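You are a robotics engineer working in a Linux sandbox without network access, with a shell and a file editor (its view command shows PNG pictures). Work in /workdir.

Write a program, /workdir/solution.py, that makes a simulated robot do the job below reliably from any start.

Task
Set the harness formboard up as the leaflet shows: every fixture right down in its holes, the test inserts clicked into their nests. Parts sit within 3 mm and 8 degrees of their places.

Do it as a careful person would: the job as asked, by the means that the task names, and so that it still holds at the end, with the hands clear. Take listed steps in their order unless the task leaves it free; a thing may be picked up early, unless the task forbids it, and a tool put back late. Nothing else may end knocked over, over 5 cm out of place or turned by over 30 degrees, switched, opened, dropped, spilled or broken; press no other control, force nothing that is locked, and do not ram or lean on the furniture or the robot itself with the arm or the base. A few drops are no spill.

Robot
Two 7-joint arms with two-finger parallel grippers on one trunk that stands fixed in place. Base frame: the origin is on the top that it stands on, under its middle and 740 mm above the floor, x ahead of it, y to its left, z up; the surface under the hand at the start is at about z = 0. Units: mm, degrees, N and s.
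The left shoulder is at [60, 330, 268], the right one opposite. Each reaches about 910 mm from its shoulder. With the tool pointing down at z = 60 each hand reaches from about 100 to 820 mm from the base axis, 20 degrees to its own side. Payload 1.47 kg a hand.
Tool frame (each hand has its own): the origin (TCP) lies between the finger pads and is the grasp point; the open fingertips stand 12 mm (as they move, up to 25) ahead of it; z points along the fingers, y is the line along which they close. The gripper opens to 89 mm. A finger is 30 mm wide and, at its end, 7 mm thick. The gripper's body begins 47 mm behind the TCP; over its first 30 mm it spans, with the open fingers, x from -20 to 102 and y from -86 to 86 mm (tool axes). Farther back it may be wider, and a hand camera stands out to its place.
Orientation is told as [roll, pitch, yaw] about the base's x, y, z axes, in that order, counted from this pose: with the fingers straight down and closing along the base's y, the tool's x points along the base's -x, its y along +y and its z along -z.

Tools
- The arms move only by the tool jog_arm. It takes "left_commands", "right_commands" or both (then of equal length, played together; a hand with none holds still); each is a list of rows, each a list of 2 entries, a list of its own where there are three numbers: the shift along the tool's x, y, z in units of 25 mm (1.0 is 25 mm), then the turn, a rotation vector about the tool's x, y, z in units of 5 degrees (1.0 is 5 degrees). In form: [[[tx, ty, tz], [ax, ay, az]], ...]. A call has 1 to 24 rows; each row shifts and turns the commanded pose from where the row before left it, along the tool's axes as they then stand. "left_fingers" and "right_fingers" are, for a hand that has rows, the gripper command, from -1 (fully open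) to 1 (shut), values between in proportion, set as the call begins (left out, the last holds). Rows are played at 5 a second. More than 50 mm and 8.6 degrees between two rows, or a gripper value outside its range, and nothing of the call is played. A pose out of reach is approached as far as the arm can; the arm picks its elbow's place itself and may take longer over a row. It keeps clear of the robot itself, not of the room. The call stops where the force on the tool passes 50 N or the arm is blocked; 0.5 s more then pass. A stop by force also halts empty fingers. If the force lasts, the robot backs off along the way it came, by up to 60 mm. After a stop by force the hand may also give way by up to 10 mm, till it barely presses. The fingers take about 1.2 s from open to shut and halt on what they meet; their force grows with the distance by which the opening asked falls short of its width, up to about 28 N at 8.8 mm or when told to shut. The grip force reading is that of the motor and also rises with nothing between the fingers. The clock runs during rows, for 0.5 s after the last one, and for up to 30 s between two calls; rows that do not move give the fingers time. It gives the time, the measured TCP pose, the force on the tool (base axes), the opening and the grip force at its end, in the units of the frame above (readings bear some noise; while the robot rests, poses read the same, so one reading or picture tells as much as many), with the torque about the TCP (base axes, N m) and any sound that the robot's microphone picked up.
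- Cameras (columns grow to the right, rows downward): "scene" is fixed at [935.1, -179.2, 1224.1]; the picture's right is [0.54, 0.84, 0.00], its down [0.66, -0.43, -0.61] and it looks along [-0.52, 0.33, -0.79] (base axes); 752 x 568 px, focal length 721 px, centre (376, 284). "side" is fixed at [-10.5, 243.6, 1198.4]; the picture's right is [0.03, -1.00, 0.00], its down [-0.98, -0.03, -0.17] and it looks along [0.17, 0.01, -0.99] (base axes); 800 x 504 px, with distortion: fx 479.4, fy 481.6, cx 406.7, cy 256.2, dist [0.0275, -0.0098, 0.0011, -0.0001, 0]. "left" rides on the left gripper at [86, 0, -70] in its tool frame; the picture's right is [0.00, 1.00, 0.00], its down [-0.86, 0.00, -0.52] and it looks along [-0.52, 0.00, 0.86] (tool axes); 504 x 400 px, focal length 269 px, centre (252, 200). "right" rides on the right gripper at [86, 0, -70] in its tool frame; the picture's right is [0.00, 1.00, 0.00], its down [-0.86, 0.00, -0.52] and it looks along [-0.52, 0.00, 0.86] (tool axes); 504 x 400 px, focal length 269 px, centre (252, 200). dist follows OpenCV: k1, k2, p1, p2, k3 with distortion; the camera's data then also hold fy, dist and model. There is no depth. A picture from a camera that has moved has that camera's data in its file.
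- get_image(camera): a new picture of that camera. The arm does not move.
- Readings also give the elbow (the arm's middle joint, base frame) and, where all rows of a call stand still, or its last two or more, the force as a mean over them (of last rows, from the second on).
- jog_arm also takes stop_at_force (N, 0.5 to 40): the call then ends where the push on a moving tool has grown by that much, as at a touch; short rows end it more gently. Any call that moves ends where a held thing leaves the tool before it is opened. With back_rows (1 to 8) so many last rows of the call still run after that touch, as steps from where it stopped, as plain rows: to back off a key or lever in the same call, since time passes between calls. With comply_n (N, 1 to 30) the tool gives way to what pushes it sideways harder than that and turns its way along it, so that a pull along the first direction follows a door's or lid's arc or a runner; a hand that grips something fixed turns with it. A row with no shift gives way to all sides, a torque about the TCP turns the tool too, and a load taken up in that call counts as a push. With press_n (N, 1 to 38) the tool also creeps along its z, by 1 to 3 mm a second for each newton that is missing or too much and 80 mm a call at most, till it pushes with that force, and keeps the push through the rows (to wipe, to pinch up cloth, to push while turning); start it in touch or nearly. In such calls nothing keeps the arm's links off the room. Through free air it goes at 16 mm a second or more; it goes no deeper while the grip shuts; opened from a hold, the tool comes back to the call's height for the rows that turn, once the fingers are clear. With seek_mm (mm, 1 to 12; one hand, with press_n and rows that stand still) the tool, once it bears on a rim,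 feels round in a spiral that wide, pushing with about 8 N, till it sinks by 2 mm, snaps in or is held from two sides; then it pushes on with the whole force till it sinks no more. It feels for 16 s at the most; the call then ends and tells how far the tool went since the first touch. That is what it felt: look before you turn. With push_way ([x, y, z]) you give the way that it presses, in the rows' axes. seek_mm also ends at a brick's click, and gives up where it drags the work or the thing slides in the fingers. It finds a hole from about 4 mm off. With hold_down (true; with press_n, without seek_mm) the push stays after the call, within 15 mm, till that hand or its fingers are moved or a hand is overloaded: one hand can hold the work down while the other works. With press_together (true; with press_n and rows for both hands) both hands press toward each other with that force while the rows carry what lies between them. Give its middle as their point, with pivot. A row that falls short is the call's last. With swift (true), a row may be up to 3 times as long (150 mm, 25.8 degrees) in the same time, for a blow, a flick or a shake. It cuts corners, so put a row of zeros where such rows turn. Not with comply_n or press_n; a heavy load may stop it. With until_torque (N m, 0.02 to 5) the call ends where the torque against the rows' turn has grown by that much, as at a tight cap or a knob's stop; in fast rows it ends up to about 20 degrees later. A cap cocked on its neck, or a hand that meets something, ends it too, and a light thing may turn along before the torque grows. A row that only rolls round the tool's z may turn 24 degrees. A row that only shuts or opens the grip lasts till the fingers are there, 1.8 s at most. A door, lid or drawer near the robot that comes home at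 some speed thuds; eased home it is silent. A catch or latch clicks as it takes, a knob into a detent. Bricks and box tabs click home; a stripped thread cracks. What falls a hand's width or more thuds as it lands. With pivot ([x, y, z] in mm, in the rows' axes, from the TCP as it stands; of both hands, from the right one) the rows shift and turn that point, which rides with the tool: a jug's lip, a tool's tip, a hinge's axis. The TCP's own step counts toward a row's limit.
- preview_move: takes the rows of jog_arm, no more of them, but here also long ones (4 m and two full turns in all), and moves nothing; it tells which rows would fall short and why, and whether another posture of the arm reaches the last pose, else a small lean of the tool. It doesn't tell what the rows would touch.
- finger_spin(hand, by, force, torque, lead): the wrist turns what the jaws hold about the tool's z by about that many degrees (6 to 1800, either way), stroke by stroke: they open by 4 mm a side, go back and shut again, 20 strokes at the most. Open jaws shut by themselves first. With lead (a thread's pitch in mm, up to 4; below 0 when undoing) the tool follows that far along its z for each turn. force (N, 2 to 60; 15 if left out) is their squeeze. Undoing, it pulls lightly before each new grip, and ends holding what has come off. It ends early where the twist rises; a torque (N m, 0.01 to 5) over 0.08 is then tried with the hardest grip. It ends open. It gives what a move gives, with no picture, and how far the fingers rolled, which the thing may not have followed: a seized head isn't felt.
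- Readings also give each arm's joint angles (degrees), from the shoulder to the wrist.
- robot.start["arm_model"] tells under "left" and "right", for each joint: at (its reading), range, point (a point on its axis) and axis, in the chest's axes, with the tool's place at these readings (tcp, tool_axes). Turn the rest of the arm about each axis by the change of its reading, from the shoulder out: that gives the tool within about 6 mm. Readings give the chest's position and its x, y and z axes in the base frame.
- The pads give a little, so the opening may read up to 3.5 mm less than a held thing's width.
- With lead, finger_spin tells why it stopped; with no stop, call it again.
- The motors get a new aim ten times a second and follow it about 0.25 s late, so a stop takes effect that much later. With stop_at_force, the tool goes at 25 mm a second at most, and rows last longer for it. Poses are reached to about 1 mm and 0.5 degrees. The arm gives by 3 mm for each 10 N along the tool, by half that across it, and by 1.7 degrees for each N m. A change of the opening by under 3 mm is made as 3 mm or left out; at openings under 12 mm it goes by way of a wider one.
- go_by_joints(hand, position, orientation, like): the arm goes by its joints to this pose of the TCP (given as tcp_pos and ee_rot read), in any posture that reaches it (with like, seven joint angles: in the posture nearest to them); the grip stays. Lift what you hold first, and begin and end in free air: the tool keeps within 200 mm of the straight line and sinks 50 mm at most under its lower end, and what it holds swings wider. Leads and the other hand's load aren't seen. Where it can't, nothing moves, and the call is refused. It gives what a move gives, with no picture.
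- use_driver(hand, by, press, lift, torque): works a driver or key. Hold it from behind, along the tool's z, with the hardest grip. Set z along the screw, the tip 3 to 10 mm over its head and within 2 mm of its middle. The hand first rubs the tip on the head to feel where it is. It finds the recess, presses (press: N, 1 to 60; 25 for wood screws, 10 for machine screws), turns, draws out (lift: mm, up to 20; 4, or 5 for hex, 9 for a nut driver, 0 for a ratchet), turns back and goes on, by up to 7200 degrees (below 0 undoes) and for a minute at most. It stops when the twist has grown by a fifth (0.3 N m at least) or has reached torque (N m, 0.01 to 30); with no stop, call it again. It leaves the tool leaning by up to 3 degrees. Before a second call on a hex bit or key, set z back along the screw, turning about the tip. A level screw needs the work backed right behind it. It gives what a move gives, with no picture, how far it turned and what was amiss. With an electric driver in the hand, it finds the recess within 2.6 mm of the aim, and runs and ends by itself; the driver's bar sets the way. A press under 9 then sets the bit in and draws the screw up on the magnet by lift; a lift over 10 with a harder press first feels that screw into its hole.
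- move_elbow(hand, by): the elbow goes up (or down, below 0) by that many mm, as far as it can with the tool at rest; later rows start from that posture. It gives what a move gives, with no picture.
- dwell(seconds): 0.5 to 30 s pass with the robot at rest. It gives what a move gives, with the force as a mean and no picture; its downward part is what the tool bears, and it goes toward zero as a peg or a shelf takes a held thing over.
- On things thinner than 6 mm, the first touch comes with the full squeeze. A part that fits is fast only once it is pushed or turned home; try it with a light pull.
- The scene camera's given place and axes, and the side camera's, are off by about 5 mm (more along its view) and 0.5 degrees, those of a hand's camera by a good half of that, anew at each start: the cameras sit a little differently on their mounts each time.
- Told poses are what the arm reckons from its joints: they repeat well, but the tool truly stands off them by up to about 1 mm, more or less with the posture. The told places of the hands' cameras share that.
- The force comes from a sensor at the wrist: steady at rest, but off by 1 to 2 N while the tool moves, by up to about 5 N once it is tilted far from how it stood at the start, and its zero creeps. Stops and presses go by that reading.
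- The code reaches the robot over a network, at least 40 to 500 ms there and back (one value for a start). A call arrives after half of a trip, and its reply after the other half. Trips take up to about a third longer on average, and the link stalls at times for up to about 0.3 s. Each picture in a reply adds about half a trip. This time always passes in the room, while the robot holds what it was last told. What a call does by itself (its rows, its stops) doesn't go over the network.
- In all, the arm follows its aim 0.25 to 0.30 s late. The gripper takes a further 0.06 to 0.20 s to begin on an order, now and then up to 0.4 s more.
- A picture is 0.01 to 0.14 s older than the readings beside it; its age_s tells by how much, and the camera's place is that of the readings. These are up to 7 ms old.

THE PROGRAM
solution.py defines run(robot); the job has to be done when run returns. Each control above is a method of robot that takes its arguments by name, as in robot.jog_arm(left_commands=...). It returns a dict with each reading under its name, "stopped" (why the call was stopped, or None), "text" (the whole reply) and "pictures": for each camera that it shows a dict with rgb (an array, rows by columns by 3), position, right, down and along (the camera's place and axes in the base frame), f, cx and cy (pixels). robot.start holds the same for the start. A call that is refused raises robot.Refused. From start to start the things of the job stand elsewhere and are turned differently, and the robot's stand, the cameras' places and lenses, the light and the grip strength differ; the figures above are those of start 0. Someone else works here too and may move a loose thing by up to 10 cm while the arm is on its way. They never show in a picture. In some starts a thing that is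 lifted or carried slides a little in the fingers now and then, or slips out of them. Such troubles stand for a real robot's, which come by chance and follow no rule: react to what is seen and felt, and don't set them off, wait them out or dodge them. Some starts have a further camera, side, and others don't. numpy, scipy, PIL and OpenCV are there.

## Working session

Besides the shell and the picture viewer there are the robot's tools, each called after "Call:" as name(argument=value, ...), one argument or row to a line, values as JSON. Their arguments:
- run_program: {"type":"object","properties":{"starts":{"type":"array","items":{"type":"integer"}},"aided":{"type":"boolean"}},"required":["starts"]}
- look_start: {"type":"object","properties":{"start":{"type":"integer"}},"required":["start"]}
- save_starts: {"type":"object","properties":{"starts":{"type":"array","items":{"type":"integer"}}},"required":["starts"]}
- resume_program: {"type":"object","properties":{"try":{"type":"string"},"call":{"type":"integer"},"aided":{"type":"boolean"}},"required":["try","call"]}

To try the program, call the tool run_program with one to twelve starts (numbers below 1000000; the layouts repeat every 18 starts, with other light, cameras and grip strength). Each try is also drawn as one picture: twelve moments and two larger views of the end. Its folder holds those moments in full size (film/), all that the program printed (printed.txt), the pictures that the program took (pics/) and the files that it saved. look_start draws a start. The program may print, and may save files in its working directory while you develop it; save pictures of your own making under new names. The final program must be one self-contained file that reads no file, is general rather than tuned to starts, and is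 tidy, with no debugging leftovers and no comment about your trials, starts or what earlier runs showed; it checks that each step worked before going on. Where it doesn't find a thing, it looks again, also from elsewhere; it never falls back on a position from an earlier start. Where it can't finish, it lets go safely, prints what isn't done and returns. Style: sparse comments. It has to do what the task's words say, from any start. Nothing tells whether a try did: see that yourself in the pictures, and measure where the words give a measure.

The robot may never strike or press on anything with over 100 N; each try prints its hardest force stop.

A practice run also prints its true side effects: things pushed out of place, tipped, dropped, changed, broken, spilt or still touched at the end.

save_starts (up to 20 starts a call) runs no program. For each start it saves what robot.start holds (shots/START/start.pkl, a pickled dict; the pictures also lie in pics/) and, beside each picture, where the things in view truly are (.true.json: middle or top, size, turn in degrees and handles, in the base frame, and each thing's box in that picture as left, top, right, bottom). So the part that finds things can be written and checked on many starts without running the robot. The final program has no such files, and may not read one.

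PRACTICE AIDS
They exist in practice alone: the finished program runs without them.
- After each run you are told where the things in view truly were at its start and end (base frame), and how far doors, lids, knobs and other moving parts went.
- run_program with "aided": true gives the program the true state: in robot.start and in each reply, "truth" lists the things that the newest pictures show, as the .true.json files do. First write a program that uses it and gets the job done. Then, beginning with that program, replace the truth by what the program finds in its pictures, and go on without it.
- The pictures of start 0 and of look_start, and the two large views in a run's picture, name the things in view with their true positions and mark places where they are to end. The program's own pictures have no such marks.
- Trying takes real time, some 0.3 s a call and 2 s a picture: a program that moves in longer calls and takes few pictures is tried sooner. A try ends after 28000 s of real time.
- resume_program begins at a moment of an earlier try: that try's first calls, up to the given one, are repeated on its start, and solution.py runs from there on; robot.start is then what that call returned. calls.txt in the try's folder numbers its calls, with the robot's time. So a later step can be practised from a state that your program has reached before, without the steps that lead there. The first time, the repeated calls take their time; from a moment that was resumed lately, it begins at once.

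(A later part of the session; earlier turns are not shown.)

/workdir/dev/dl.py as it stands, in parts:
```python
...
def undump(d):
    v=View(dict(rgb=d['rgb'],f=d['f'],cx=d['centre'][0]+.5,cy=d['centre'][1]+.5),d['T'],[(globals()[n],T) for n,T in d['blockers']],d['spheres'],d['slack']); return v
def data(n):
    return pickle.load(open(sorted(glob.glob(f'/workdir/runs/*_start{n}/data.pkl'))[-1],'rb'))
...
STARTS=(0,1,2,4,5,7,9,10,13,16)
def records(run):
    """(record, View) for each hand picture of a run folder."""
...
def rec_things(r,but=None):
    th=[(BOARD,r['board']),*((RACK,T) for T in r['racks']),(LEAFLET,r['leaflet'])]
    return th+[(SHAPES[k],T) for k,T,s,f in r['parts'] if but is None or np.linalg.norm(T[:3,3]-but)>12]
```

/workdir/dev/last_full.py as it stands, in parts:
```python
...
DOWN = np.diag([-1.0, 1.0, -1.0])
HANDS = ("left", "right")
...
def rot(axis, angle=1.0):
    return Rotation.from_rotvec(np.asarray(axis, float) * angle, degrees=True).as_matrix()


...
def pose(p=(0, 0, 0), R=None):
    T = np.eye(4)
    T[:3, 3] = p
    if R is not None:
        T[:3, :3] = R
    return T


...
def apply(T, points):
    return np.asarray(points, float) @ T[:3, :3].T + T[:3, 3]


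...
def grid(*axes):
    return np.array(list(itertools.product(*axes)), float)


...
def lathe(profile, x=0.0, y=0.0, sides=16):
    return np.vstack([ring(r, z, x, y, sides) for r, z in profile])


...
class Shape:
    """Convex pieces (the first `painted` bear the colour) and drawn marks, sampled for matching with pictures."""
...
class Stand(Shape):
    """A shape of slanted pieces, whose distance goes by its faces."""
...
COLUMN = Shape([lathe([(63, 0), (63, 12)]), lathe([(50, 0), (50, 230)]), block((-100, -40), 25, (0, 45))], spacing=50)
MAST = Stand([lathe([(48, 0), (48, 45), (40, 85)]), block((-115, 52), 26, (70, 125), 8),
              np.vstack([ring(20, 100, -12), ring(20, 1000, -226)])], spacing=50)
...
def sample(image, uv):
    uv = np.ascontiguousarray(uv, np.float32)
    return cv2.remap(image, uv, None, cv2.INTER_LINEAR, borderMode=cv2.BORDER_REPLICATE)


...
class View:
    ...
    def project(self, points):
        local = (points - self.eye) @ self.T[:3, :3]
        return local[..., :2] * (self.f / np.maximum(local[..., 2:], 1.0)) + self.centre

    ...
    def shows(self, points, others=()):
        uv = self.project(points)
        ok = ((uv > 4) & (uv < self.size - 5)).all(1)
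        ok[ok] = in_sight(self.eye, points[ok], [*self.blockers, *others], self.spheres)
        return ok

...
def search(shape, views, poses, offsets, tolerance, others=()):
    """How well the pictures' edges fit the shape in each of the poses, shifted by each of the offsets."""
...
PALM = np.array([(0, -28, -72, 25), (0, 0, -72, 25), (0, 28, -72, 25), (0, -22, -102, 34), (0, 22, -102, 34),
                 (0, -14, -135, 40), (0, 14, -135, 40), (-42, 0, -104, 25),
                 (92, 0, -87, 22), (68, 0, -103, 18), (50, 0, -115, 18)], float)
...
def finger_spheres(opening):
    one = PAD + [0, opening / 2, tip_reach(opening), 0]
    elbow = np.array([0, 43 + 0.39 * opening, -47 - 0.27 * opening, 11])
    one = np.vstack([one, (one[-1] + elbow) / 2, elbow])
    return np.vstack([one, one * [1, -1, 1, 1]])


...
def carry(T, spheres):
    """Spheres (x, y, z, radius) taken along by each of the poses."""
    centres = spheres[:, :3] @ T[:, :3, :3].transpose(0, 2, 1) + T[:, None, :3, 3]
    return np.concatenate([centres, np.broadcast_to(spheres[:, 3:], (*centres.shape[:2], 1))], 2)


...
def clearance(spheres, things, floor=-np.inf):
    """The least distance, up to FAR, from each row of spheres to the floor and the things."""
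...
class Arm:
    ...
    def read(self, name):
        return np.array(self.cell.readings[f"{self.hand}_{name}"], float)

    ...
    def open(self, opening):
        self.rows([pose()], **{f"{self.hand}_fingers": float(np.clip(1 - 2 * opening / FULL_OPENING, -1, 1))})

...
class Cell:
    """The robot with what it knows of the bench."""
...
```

```bash
cd /workdir && cut -d']' -f2- runs/016_start15/log.txt | grep -v "no ik" | sed 's/of the 23 rows//' | cut -c1-260 | awk 'NR<=2{print substr($0,1,900);next}{print}'; grep -m1 "{" runs/016_start15/log.txt | cut -c1-1200
```

```text
 {'stopped': None, 'text': "left hand would fall short: row 15, 16, 17, 18, 19, 20, 21, 22 (row 15: the arm would meet the robot's body; short by 5.0 mm and 0.0 degrees; no clear posture reaches the last pose from here)", 'left hand would fall short': "row 15,
 left (60, 330) 60 180 40 0 first short 14 r 92 own [17. 12.] ik True 7, 18, 19, 20, 21, 22 (row 15: the arm would meet the robot's body; short by 5.0 mm and 0.0 degrees; no clear posture reaches the last pose from here)
 {'stopped': None, 'text': "left hand would fall short: row 14, 15, 16, 17, 18, 19, 20, 21, 22 (row 14: the arm would meet the robot's body; short by 4.0 mm and 0.0 degrees; no clear posture reaches the last pose from here)", 'left hand would fall short': "row
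 left (60, 330) 60 180 40 180 first short 13 r 99 own [9. 4.] ik True 7, 18, 19, 20, 21, 22 (row 14: the arm would meet the robot's body; short by 4.0 mm and 0.0 degrees; no clear posture reaches the last pose from here)
 left (60, 330) 60 180 60 0 first short 13 r 99 own [25. 19.] ik True 7, 18, 19, 20, 21, 22 (row 14: the arm would meet the robot's body; short by 7.0 mm and 0.0 degrees; no clear posture reaches the last pose from here)
 left (60, 330) 60 120 45 0 first short 13 r 99 own [17. 11.] ik True 7, 18, 19, 20, 21, 22 (row 14: the arm would meet the robot's body; short by 8.0 mm and 0.0 degrees; no clear posture reaches the last pose from here)
 left (60, 330) 60 120 45 180 first short 13 r 99 own [17. 11.] ik True 7, 18, 19, 20, 21, 22 (row 14: the arm would meet the robot's body; short by 8.0 mm and 0.0 degrees; no clear posture reaches the last pose from here)
 left (60, 330) 60 180 30 0 first short 15 r 85 own [-21. -31.] ik True , 18, 19, 20, 21, 22 (row 16: the arm would meet the robot's body; short by 10.0 mm and 0.0 degrees; no clear posture reaches the last pose from here)
 left (60, 330) 60 180 30 180 first short 11 r 113 own [ 0. -5.] ik True 7, 18, 19, 20, 21, 22 (row 12: the arm would meet the robot's body; short by 9.0 mm and 0.0 degrees; no clear posture reaches the last pose from here)
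 left (60, 330) 0 180 40 0 first short 13 r 99 own [22. 17.] ik True 7, 18, 19, 20, 21, 22 (row 14: the arm would meet the robot's body; short by 5.0 mm and 0.0 degrees; no clear posture reaches the last pose from here)
 left (60, 330) 0 180 40 180 first short 13 r 99 own [9. 4.] ik True 7, 18, 19, 20, 21, 22 (row 14: the arm would meet the robot's body; short by 6.0 mm and 0.0 degrees; no clear posture reaches the last pose from here)
 left (60, 330) 0 180 60 0 first short 12 r 106 own [31. 25.] ik True 7, 18, 19, 20, 21, 22 (row 13: the arm would meet the robot's body; short by 6.0 mm and 0.0 degrees; no clear posture reaches the last pose from here)
 left (60, 330) 0 120 45 0 first short 12 r 106 own [24. 17.] ik True , 18, 19, 20, 21, 22 (row 13: the arm would meet the robot's body; short by 10.0 mm and 0.0 degrees; no clear posture reaches the last pose from here)
 left (60, 330) 0 120 45 180 first short 12 r 106 own [24. 17.] ik True , 18, 19, 20, 21, 22 (row 13: the arm would meet the robot's body; short by 10.0 mm and 0.0 degrees; no clear posture reaches the last pose from here)
 left (60, 330) 0 180 30 0 first short 14 r 92 own [ 22. -21.] ik True , 18, 19, 20, 21, 22 (row 15: the arm would meet the robot's body; short by 10.0 mm and 0.0 degrees; no clear posture reaches the last pose from here)
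 left (60, 330) 0 180 30 180 first short 10 r 120 own [5. 0.] ik True 7, 18, 19, 20, 21, 22 (row 11: the arm would meet the robot's body; short by 4.0 mm and 0.0 degrees; no clear posture reaches the last pose from here)
 left (60, 330) -60 180 40 0 first short 14 r 92 own [17. 12.] ik True 7, 18, 19, 20, 21, 22 (row 15: the arm would meet the robot's body; short by 5.0 mm and 0.0 degrees; no clear posture reaches the last pose from here)
 left (60, 330) -60 180 40 180 first short 14 r 92 own [ 4. -0.] ik True 7, 18, 19, 20, 21, 22 (row 15: the arm would meet the robot's body; short by 7.0 mm and 0.0 degrees; no clear posture reaches the last pose from here)
 left (60, 330) -60 180 60 0 first short 13 r 99 own [25. 19.] ik True 7, 18, 19, 20, 21, 22 (row 14: the arm would meet the robot's body; short by 7.0 mm and 0.0 degrees; no clear posture reaches the last pose from here)
 left (60, 330) -60 120 45 0 first short 13 r 99 own [17. 11.] ik True 7, 18, 19, 20, 21, 22 (row 14: the arm would meet the robot's body; short by 7.0 mm and 0.0 degrees; no clear posture reaches the last pose from here)
 left (60, 330) -60 120 45 180 first short 13 r 99 own [17. 11.] ik True 7, 18, 19, 20, 21, 22 (row 14: the arm would meet the robot's body; short by 7.0 mm and 0.0 degrees; no clear posture reaches the last pose from here)
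 left (60, 330) -60 180 30 0 first short 15 r 85 own [-21. -31.] ik True , 18, 19, 20, 21, 22 (row 16: the arm would meet the robot's body; short by 10.0 mm and 0.0 degrees; no clear posture reaches the last pose from here)
 left (60, 330) -60 180 30 180 first short 12 r 106 own [-5. -9.] ik True , 18, 19, 20, 21, 22 (row 13: the arm would meet the robot's body; short by 10.0 mm and 0.0 degrees; no clear posture reaches the last pose from here)
 left (0, 0) 0 180 0 0 first short 18 r 64 own [-11. -13.] ik True t: row 19, 20, 21, 22 (row 19: the arm would meet the robot's body; short by 6.0 mm and 0.0 degrees; no clear posture reaches the last pose from here)
 left (0, 0) 0 180 0 180 first short 11 r 113 own [-25. -25.] ik True , 18, 19, 20, 21, 22 (row 12: the arm would meet the robot's body; short by 10.0 mm and 0.0 degrees; no clear posture reaches the last pose from here)
 left (0, 0) 0 180 30 0 first short 18 r 64 own [ 0. -6.] ik True : row 19, 20, 21, 22 (row 19: the arm would meet the robot's body; short by 10.0 mm and 0.0 degrees; no clear posture reaches the last pose from here)
 left (0, 0) 0 180 30 180 first short 18 r 64 own [ 0. -6.] ik True : row 19, 20, 21, 22 (row 19: the arm would meet the robot's body; short by 10.0 mm and 0.0 degrees; no clear posture reaches the last pose from here)
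 left (0, 0) 0 180 55 0 first short 17 r 71 own [ 4. -3.] ik True w 18, 19, 20, 21, 22 (row 18: the arm would meet the robot's body; short by 10.0 mm and 0.0 degrees; no clear posture reaches the last pose from here)
 left (0, 0) 0 180 55 180 first short 17 r 71 own [ 4. -3.] ik True w 18, 19, 20, 21, 22 (row 18: the arm would meet the robot's body; short by 10.0 mm and 0.0 degrees; no clear posture reaches the last pose from here)
 left (0, 0) 50 180 0 0 first short 18 r 64 own [-11. -11.] ik True t: row 19, 20, 21, 22 (row 19: the arm would meet the robot's body; short by 9.0 mm and 0.0 degrees; no clear posture reaches the last pose from here)
 left (0, 0) 50 180 0 180 first short 10 r 120 own [-42. -37.] ik True 7, 18, 19, 20, 21, 22 (row 11: the arm would meet the robot's body; short by 8.0 mm and 0.0 degrees; no clear posture reaches the last pose from here)
 left (0, 0) 50 180 55 0 top tight 3.2
 left (0, 0) 50 180 55 180 top tight 3.3
 right (60, 330) -90 180 0 180 top tight 24.95
 right (60, 330) -90 180 30 0 first short 0 r 190 own [-7.] ik True 17, 18, 19, 20, 21, 22 (row 1: the arm would meet the robot's body; short by 5.0 mm and 0.0 degrees; no clear posture reaches the last pose from here)
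 right (60, 330) -90 180 30 180 first short 11 r 113 own [12.  5.] ik True 7, 18, 19, 20, 21, 22 (row 12: the arm would meet the robot's body; short by 4.0 mm and 0.0 degrees; no clear posture reaches the last pose from here)
 right (60, 330) -90 180 55 0 top tight -14.0
 right (60, 330) -90 180 55 180 top tight 20.25
 right (60, 330) -90 240 45 0 first short 14 r 92 own [11.  5.] ik True 7, 18, 19, 20, 21, 22 (row 15: the arm would meet the robot's body; short by 9.0 mm and 0.0 degrees; no clear posture reaches the last pose from here)
 right (60, 330) -90 240 45 180 first short 14 r 92 own [11.  5.] ik True 7, 18, 19, 20, 21, 22 (row 15: the arm would meet the robot's body; short by 9.0 mm and 0.0 degrees; no clear posture reaches the last pose from here)
 right (60, 330) -30 180 0 0 first short 10 r 120 own [10.  3.] ik True 7, 18, 19, 20, 21, 22 (row 11: the arm would meet the robot's body; short by 6.0 mm and 0.0 degrees; no clear posture reaches the last pose from here)
 right (60, 330) -30 180 0 180 first short 2 r 176 own [19. 12.] ik True 17, 18, 19, 20, 21, 22 (row 3: the arm would meet the robot's body; short by 3.0 mm and 0.0 degrees; no clear posture reaches the last pose from here)
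 right (60, 330) -30 180 30 0 first short 14 r 92 own [15. 10.] ik True , 18, 19, 20, 21, 22 (row 15: the arm would meet the robot's body; short by 10.0 mm and 0.0 degrees; no clear posture reaches the last pose from here)
 right (60, 330) -30 180 30 180 first short 11 r 113 own [12.  5.] ik True , 18, 19, 20, 21, 22 (row 12: the arm would meet the robot's body; short by 10.0 mm and 0.0 degrees; no clear posture reaches the last pose from here)
 right (60, 330) -30 180 55 0 first short 12 r 106 own [30. 25.] ik True 7, 18, 19, 20, 21, 22 (row 13: the arm would meet the robot's body; short by 5.0 mm and 0.0 degrees; no clear posture reaches the last pose from here)
 right (60, 330) -30 180 55 180 first short 12 r 106 own [30. 25.] ik True 7, 18, 19, 20, 21, 22 (row 13: the arm would meet the robot's body; short by 5.0 mm and 0.0 degrees; no clear posture reaches the last pose from here)
[c10 p0 t22 w14] {'stopped': None, 'text': "left hand would fall short: row 15, 16, 17, 18, 19, 20, 21, 22 (row 15: the arm would meet the robot's body; short by 5.0 mm and 0.0 degrees; no clear posture reaches the last pose from here)", 'left hand would fall short': "row 15, 16, 17, 18, 19, 20, 21, 22 (row 15: the arm would meet the robot's body; short by 5.0 mm and 0.0 degrees; no clear posture reaches the last pose from here)"}
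```

```bash
cd /workdir && cat > /tmp/t14.py <<'E'
exec(open('dev/dl.py').read())
import re
st=pickle.load(open('shots/15/start.pkl','rb'))
class Rb: start=st
cell=Cell(Rb)
CYL=Shape([lathe([(50,0),(50,230)])],spacing=50); PL=Shape([lathe([(63,0),(63,12)])],spacing=50)
CONE=Stand([lathe([(63,0),(63,12),(50,150),(50,230)],sides=32)],spacing=50)
for line in open('runs/016_start15/log.txt'):
    m=re.search(r'\] (left|right) \((\d+), (\d+)\) (-?\d+) (\d+) (\d+) (\d+) first short (\d+) r (\d+).*short by ([\d.]+)',line)
    if not m: continue
    h=m[1]; c=np.array([int(m[2]),int(m[3])]); b,head,tilt,flip,k,r=map(int,m.groups()[3:9]); s=float(m[10])
    if k==0: continue
    arm=cell.arms[h=='right']; out=rot(Z,b)@X; R=rot(Z,head+b)@rot(Y,-tilt)@DOWN@rot(Z,flip)
    T=pose(np.r_[c,35]+out*(r+s),R)
    obs=[[(x,pose(np.r_[c,0]))] for x in (CYL,PL,CONE)] if c[0] else [[(MAST,pose())]]
    f=lambda sp:[int(round(clearance(carry(T[None],sp),o)[0])) for o in obs]
    print(h[0],c,b,head,tilt,flip,'r*',r+s,'fing',f(finger_spheres(28)),'open',f(finger_spheres(88)),'palm',f(PALM[:8]),'cam',f(PALM[8:]),'tcp',f(np.zeros((1,4))))
E
python /tmp/t14.py
```

```text
l [ 60 330] 60 180 40 0 r* 97.0 fing [21, 16, 9] open [39, 35, 27] palm [57, 60, 51] cam [60, 60, 60] tcp [47, 41, 36]
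l [ 60 330] 60 180 40 180 r* 103.0 fing [27, 19, 15] open [44, 39, 33] palm [60, 60, 60] cam [16, 60, 12] tcp [53, 46, 42]
l [ 60 330] 60 180 60 0 r* 106.0 fing [28, 25, 17] open [48, 45, 37] palm [60, 60, 60] cam [60, 60, 60] tcp [56, 49, 45]
l [ 60 330] 60 120 45 0 r* 107.0 fing [26, 18, 14] open [4, 7, -7] palm [48, 60, 39] cam [60, 60, 60] tcp [57, 50, 46]
l [ 60 330] 60 120 45 180 r* 107.0 fing [26, 18, 14] open [4, 7, -7] palm [48, 60, 39] cam [33, 60, 29] tcp [57, 50, 46]
l [ 60 330] 60 180 30 0 r* 95.0 fing [21, 12, 9] open [38, 32, 26] palm [36, 60, 31] cam [60, 60, 60] tcp [45, 39, 34]
l [ 60 330] 60 180 30 180 r* 122.0 fing [48, 36, 35] open [60, 53, 50] palm [60, 60, 60] cam [14, 60, 10] tcp [60, 60, 60]
l [ 60 330] 0 180 40 0 r* 104.0 fing [28, 20, 16] open [45, 40, 34] palm [60, 60, 58] cam [60, 60, 60] tcp [54, 47, 42]
l [ 60 330] 0 180 40 180 r* 105.0 fing [29, 21, 17] open [46, 40, 35] palm [60, 60, 60] cam [18, 60, 14] tcp [55, 48, 43]
l [ 60 330] 0 180 60 0 r* 112.0 fing [34, 30, 23] open [54, 50, 42] palm [60, 60, 60] cam [60, 60, 60] tcp [60, 54, 50]
l [ 60 330] 0 120 45 0 r* 116.0 fing [35, 26, 23] open [13, 14, 1] palm [56, 60, 47] cam [60, 60, 60] tcp [60, 58, 54]
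l [ 60 330] 0 120 45 180 r* 116.0 fing [35, 26, 23] open [13, 14, 1] palm [56, 60, 47] cam [42, 60, 38] tcp [60, 58, 54]
l [ 60 330] 0 180 30 0 r* 102.0 fing [28, 17, 15] open [44, 37, 32] palm [43, 60, 37] cam [60, 60, 60] tcp [52, 45, 40]
l [ 60 330] 0 180 30 180 r* 124.0 fing [50, 38, 37] open [60, 54, 52] palm [60, 60, 60] cam [16, 60, 11] tcp [60, 60, 60]
l [ 60 330] -60 180 40 0 r* 97.0 fing [21, 16, 9] open [39, 35, 27] palm [57, 60, 51] cam [60, 60, 60] tcp [47, 41, 36]
l [ 60 330] -60 180 40 180 r* 99.0 fing [23, 17, 11] open [41, 36, 29] palm [60, 60, 60] cam [12, 60, 8] tcp [49, 43, 38]
l [ 60 330] -60 180 60 0 r* 106.0 fing [28, 25, 17] open [48, 45, 37] palm [60, 60, 60] cam [60, 60, 60] tcp [56, 49, 45]
l [ 60 330] -60 120 45 0 r* 106.0 fing [25, 17, 13] open [3, 6, -8] palm [47, 60, 38] cam [60, 60, 60] tcp [56, 49, 45]
l [ 60 330] -60 120 45 180 r* 106.0 fing [25, 17, 13] open [3, 6, -8] palm [47, 60, 38] cam [32, 60, 28] tcp [56, 49, 45]
l [ 60 330] -60 180 30 0 r* 95.0 fing [21, 12, 9] open [38, 32, 26] palm [36, 60, 31] cam [60, 60, 60] tcp [45, 39, 34]
l [ 60 330] -60 180 30 180 r* 116.0 fing [42, 30, 29] open [56, 48, 45] palm [60, 60, 60] cam [8, 60, 4] tcp [60, 58, 55]
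l [0 0] 0 180 0 0 r* 70.0 fing [10] open [23] palm [-11] cam [53] tcp [22]
l [0 0] 0 180 0 180 r* 123.0 fing [59] open [59] palm [37] cam [-25] tcp [60]
l [0 0] 0 180 30 0 r* 74.0 fing [3] open [23] palm [22] cam [60] tcp [26]
l [0 0] 0 180 30 180 r* 74.0 fing [3] open [23] palm [33] cam [9] tcp [26]
l [0 0] 0 180 55 0 r* 81.0 fing [7] open [29] palm [60] cam [60] tcp [32]
l [0 0] 0 180 55 180 r* 81.0 fing [7] open [29] palm [60] cam [42] tcp [32]
l [0 0] 50 180 0 0 r* 73.0 fing [12] open [25] palm [-11] cam [60] tcp [25]
l [0 0] 50 180 0 180 r* 128.0 fing [60] open [60] palm [46] cam [-17] tcp [60]
r [ 60 330] -90 180 30 180 r* 117.0 fing [43, 31, 30] open [57, 48, 45] palm [60, 60, 60] cam [9, 60, 4] tcp [60, 59, 55]
r [ 60 330] -90 240 45 0 r* 101.0 fing [20, 12, 8] open [-2, 4, -13] palm [43, 60, 34] cam [60, 60, 60] tcp [51, 44, 39]
r [ 60 330] -90 240 45 180 r* 101.0 fing [20, 12, 8] open [-2, 4, -13] palm [43, 60, 34] cam [27, 60, 23] tcp [51, 44, 39]
r [ 60 330] -30 180 0 0 r* 126.0 fing [60, 49, 49] open [60, 57, 57] palm [9, 60, 4] cam [60, 60, 60] tcp [60, 60, 60]
r [ 60 330] -30 180 0 180 r* 179.0 fing [60, 60, 60] open [60, 60, 60] palm [60, 60, 60] cam [15, 60, 9] tcp [60, 60, 60]
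r [ 60 330] -30 180 30 0 r* 102.0 fing [28, 17, 16] open [44, 37, 32] palm [43, 60, 38] cam [60, 60, 60] tcp [52, 45, 41]
r [ 60 330] -30 180 30 180 r* 123.0 fing [49, 37, 36] open [60, 54, 51] palm [60, 60, 60] cam [15, 60, 11] tcp [60, 60, 60]
r [ 60 330] -30 180 55 0 r* 111.0 fing [33, 29, 22] open [52, 48, 41] palm [60, 60, 60] cam [60, 60, 60] tcp [60, 53, 50]
r [ 60 330] -30 180 55 180 r* 111.0 fing [33, 29, 22] open [52, 48, 41] palm [60, 60, 60] cam [57, 60, 53] tcp [60, 53, 50]
```

```bash
cd /workdir
python - <<'E'
exec(open('dev/dl.py').read())
d=data(0); print(d.keys()); 
for k,v in d.items():
    if isinstance(v,list) and v: print(k,len(v),type(v[0]), v[0].keys() if isinstance(v[0],dict) else '')
for run in ('015_start0','015_start2'):
    R=records(run)
    for h in HANDS:
        vals=[]
        for r in R:
            if r['hand']==h and r['board'] is not None:
                v=r['view']; pts=apply(r['board'],grid(np.arange(-105,106,7),np.arange(-230,231,7),[28.2]))
                ok=v.shows(pts,rec_things(r)[3:])
                if ok.sum()>150:
                    c=sample(v.rgb,v.project(pts[ok])[None])[0].astype(float); vals.append(np.median(c,0))
        vals=np.array(vals); print(run,h,len(vals),np.percentile(vals[:,1],[0,10,50,90,100]),'r/g',np.percentile(vals[:,0]/vals[:,1],[10,50,90]),'b/g',np.percentile(vals[:,2]/vals[:,1],[10,50,90]))
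E
```

```text
dict_keys(['noway', 'over', 'calib', 'survey', 'close', 'board', 'leaflet', 'truth', 'mounts', 'boards'])
over 3 <class 'dict'> dict_keys(['rgb', 'T', 'f', 'centre', 'slack', 'spheres', 'blockers'])
calib 12 <class 'dict'> dict_keys(['rgb', 'T', 'f', 'centre', 'slack', 'spheres', 'blockers'])
survey 8 <class 'dict'> dict_keys(['rgb', 'T', 'f', 'centre', 'slack', 'spheres', 'blockers'])
close 16 <class 'tuple'> 
truth 16 <class 'dict'> dict_keys(['name', 'centre', 'size', 'yaw', 'tilt', 'foot_top_z'])
mounts 2 <class 'numpy.ndarray'> 
boards 2 <class 'numpy.ndarray'> 
015_start0 left 81 [204. 216. 240. 254. 255.] r/g [1.   1.02 1.03] b/g [0.94 0.95 0.98]
015_start0 right 17 [185.  193.  218.  227.2 230. ] r/g [1.06 1.07 1.07] b/g [0.89 0.92 0.92]
015_start2 left 67 [157. 195. 209. 223. 244.] r/g [1.03 1.04 1.05] b/g [0.83 0.85 0.87]
015_start2 right 52 [ 60.   86.2 214.5 249.5 255. ] r/g [1.   1.03 1.04] b/g [0.86 0.89 0.93]
```

```bash
cd /workdir && cat > /tmp/t15.py <<'E'
exec(open('dev/dl.py').read())
F=pickle.load(open('/tmp/fits.pkl','rb')); print(type(F), list(F.items())[0] if isinstance(F,dict) else F[0])
for n in STARTS:
    d=data(n); row=[]
    for half in (d['calib'][:6],d['calib'][6:]):
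        vals=[]
        for r in half:
            v=undump(r); pts=apply(d['board'],grid(np.arange(-105,106,7),np.arange(-230,231,7),[28.2])); ok=v.shows(pts)
            c=sample(v.rgb,v.project(pts[ok])[None])[0].astype(float); vals.append(np.median(c,0))
        vals=np.array(vals); m=np.median(vals,0); row.append(f"g {vals[:,1].min():.0f}..{vals[:,1].max():.0f} r/g {m[0]/m[1]:.2f} b/g {m[2]/m[1]:.2f}")
    print(n,*row,sep='   ')
print(d['close'][0][0], len(d['close'][0]))
E
python /tmp/t15.py 2>&1 | cut -c1-400
```

```text
<class 'dict'> (0, [('insert', array([[   0.  ,   -0.84,   -0.54,  213.13],
       [  -0.01,    0.54,   -0.84, -249.14],
       [   1.  ,    0.  ,   -0.  ,   11.47],
       [   0.  ,    0.  ,    0.  ,    1.  ]]), np.float64(0.913548708061056), array([ 0.13, -0.14,  0.47])), ('insert', array([[   0.01,    0.04,   -1.  ,  143.63],
       [  -0.01,   -1.  ,   -0.04, -229.17],
       [  -1.  ,    0.01,   -0.01,   11.39],
       [   0.  ,    0.  ,    0.  ,    1.  ]]), np.float64(0.9093537276488601), array([ 0.63, -0.17,  0.39])), ('insert', array([[  -0.  ,   -0.98,   -0.22,  345.62],
       [   0.01,    0.22,   -0.98, -227.49],
       [   1.  ,   -0.  ,    0.01,   11.68],
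       [   0.  ,    0.  ,    0.  ,    1.  ]]), np.float64(0.8752891925518537), array([ 0.62, -0.49,  0.68])), ('sleeve', array([[   1.  ,    0.01,    0.01,  253.17],
       [  -0.01,    1.  ,    0.01, -152.7 ],
       [  -0.01,   -0.01,    1.  ,   30.08],
       [   0.  ,    0.  ,    0.  ,    1.  ]]), np.float64(0.7570105463373006), array([ 1.17, -0.7 ,  1.08])), ('green nest', array([[   0.06,   -0.82,   -0.57,  132.51],
       [   1.  ,    0.05,    0.04, -127.55],
       [  -0.  ,   -0.58,    0.82,   14.33],
       [   0.  ,    0.  ,    0.  ,    1.  ]]), np.float64(0.8724799928954158), array([ 0.51, -0.55, -0.67])), ('red nest', array([[  0.  ,   1.  ,   0.  , 300.51],
       [ -1.  ,   0.  ,   0.  , -75.04],
       [  0.  ,  -0.  ,   1.  ,  19.29],
       [  0.  ,   0.  ,   0.  ,   1.  ]]), np.float64(0.9376502953033329), array([ 0.51, -0.04, -0.71])), ('yellow nest', array([[ -0.  ,   1.  ,  -0.01, 246.04],
       [ -1.  ,  -0.  ,   0.  , -75.25],
       [  0.  ,   0.01,   1.  ,  20.37],
       [  0.  ,   0.  ,   0.  ,   1.  ]]), np.float64(0.9089602197281438), array([ 1.04, -0.25,  0.37])), ('sleeve', array([[  1.  ,  -0.07,   0.  , 431.36],
       [  0.07,   1.  ,   0.03, -60.01],
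       [ -0.01,  -0.03,   1.  ,  14.25],
       [  0.  ,   0.  ,   0.  ,   1.  ]]), np.float64(0.7329725357898516), array([ 0.36, -1.01,  1.25])), ('post', array([[  1.  ,   0.09,  -0.  , 367.26],
       [ -0.09,   1.  ,   0.01, 510.34],
       [  0.  ,  -0.01,   1.  ,  29.2 ],
       [  0.  ,   0.  ,   0.  ,   1.  ]]), np.float64(0.7523599224256085), array([0.26, 0.34, 0.2 ])), ('blue fork', array([[ -0.96,  -0.27,  -0.  , 522.82],
       [  0.27,  -0.96,  -0.  , 528.64],
       [  0.  ,  -0.  ,   1.  ,  31.94],
       [  0.  ,   0.  ,   0.  ,   1.  ]]), np.float64(0.8361936352505515), array([ 0.82,  0.64, -0.06])), ('orange fork', array([[ -0.43,  -0.9 ,   0.  ,  16.57],
       [  0.9 ,  -0.43,  -0.  , 569.07],
       [  0.  ,   0.  ,   1.  ,  31.82],
       [  0.  ,   0.  ,   0.  ,   1.  ]]), np.float64(0.8415235166451129), array([-0.43,  0.07, -0.18])), ('blue fork', array([[ -1.  ,   0.02,  -0.01, 111.9 ],
       [ -0.02,  -1.  ,  -0.  , 655.43],
       [ -0.01,  -0.  ,   1.  ,  31.71],
       [  0.  ,   0.  ,   0.  ,   1.  ]]), np.float64(0.7885160781527435), array([-0.1 ,  0.43, -0.29])), ('orange fork', array([[  0.97,  -0.25,  -0.  , 513.4 ],
       [  0.25,   0.97,  -0.  , 687.07],
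       [  0.  ,   0.  ,   1.  ,  32.08],
       [  0.  ,   0.  ,   0.  ,   1.  ]]), np.float64(0.8493655402632285), array([0.4 , 1.07, 0.08])), ('blue fork', array([[ -1.  ,  -0.04,  -0.  , 344.78],
       [  0.04,  -1.  ,   0.  , 742.36],
       [ -0.  ,   0.  ,   1.  ,  31.53],
       [  0.  ,   0.  ,   0.  ,   1.  ]]), np.float64(0.8122091824059594), array([-0.22,  0.36, -0.47])), ('post', array([[  1.  ,   0.08,  -0.  , 132.21],
       [ -0.08,   1.  ,  -0.01, 768.79],
       [  0.  ,   0.01,   1.  ,  29.46],
       [  0.  ,   0.  ,   0.  ,   1.  ]]), np.float64(0.7495821968580011), array([0.21, 0.79, 0.46])), ('blue fork', array([[  0.98,  -0.21,   0.  , 230.39],
       [  0.21,   0.98,  -0.  , 787.88],
       [ -0.  ,   0.  ,   1.  ,  31.83],
       [  0.  ,   0.  ,   0.  ,   1.  ]]), np.float64(0.8266464197935411), array([-0.61, -0.12, -0.17]))])
0   g 196..227 r/g 1.06 b/g 0.92   g 225..254 r/g 1.02 b/g 0.95
1   g 229..249 r/g 1.03 b/g 0.94   g 209..230 r/g 1.00 b/g 0.98
2   g 214..237 r/g 1.03 b/g 0.88   g 184..218 r/g 1.04 b/g 0.85
4   g 194..216 r/g 1.04 b/g 0.90   g 183..206 r/g 1.06 b/g 0.92
5   g 238..254 r/g 1.03 b/g 0.96   g 196..243 r/g 1.02 b/g 0.96
7   g 194..210 r/g 1.04 b/g 0.92   g 202..220 r/g 1.04 b/g 0.91
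9   g 197..230 r/g 1.05 b/g 0.93   g 206..237 r/g 1.00 b/g 0.95
10   g 186..214 r/g 1.05 b/g 0.93   g 198..217 r/g 1.05 b/g 0.93
13   g 204..219 r/g 1.06 b/g 0.90   g 198..214 r/g 1.08 b/g 0.87
16   g 186..210 r/g 1.01 b/g 0.92   g 184..211 r/g 1.03 b/g 0.92
{'name': 'test insert', 'centre': [258.0, -399.0, 11.0], 'size': [22.0, 28.0, 30.0], 'yaw': -65.0, 'tilt': 90, 'foot_top_z': [0.0, 22.0]} 2
```

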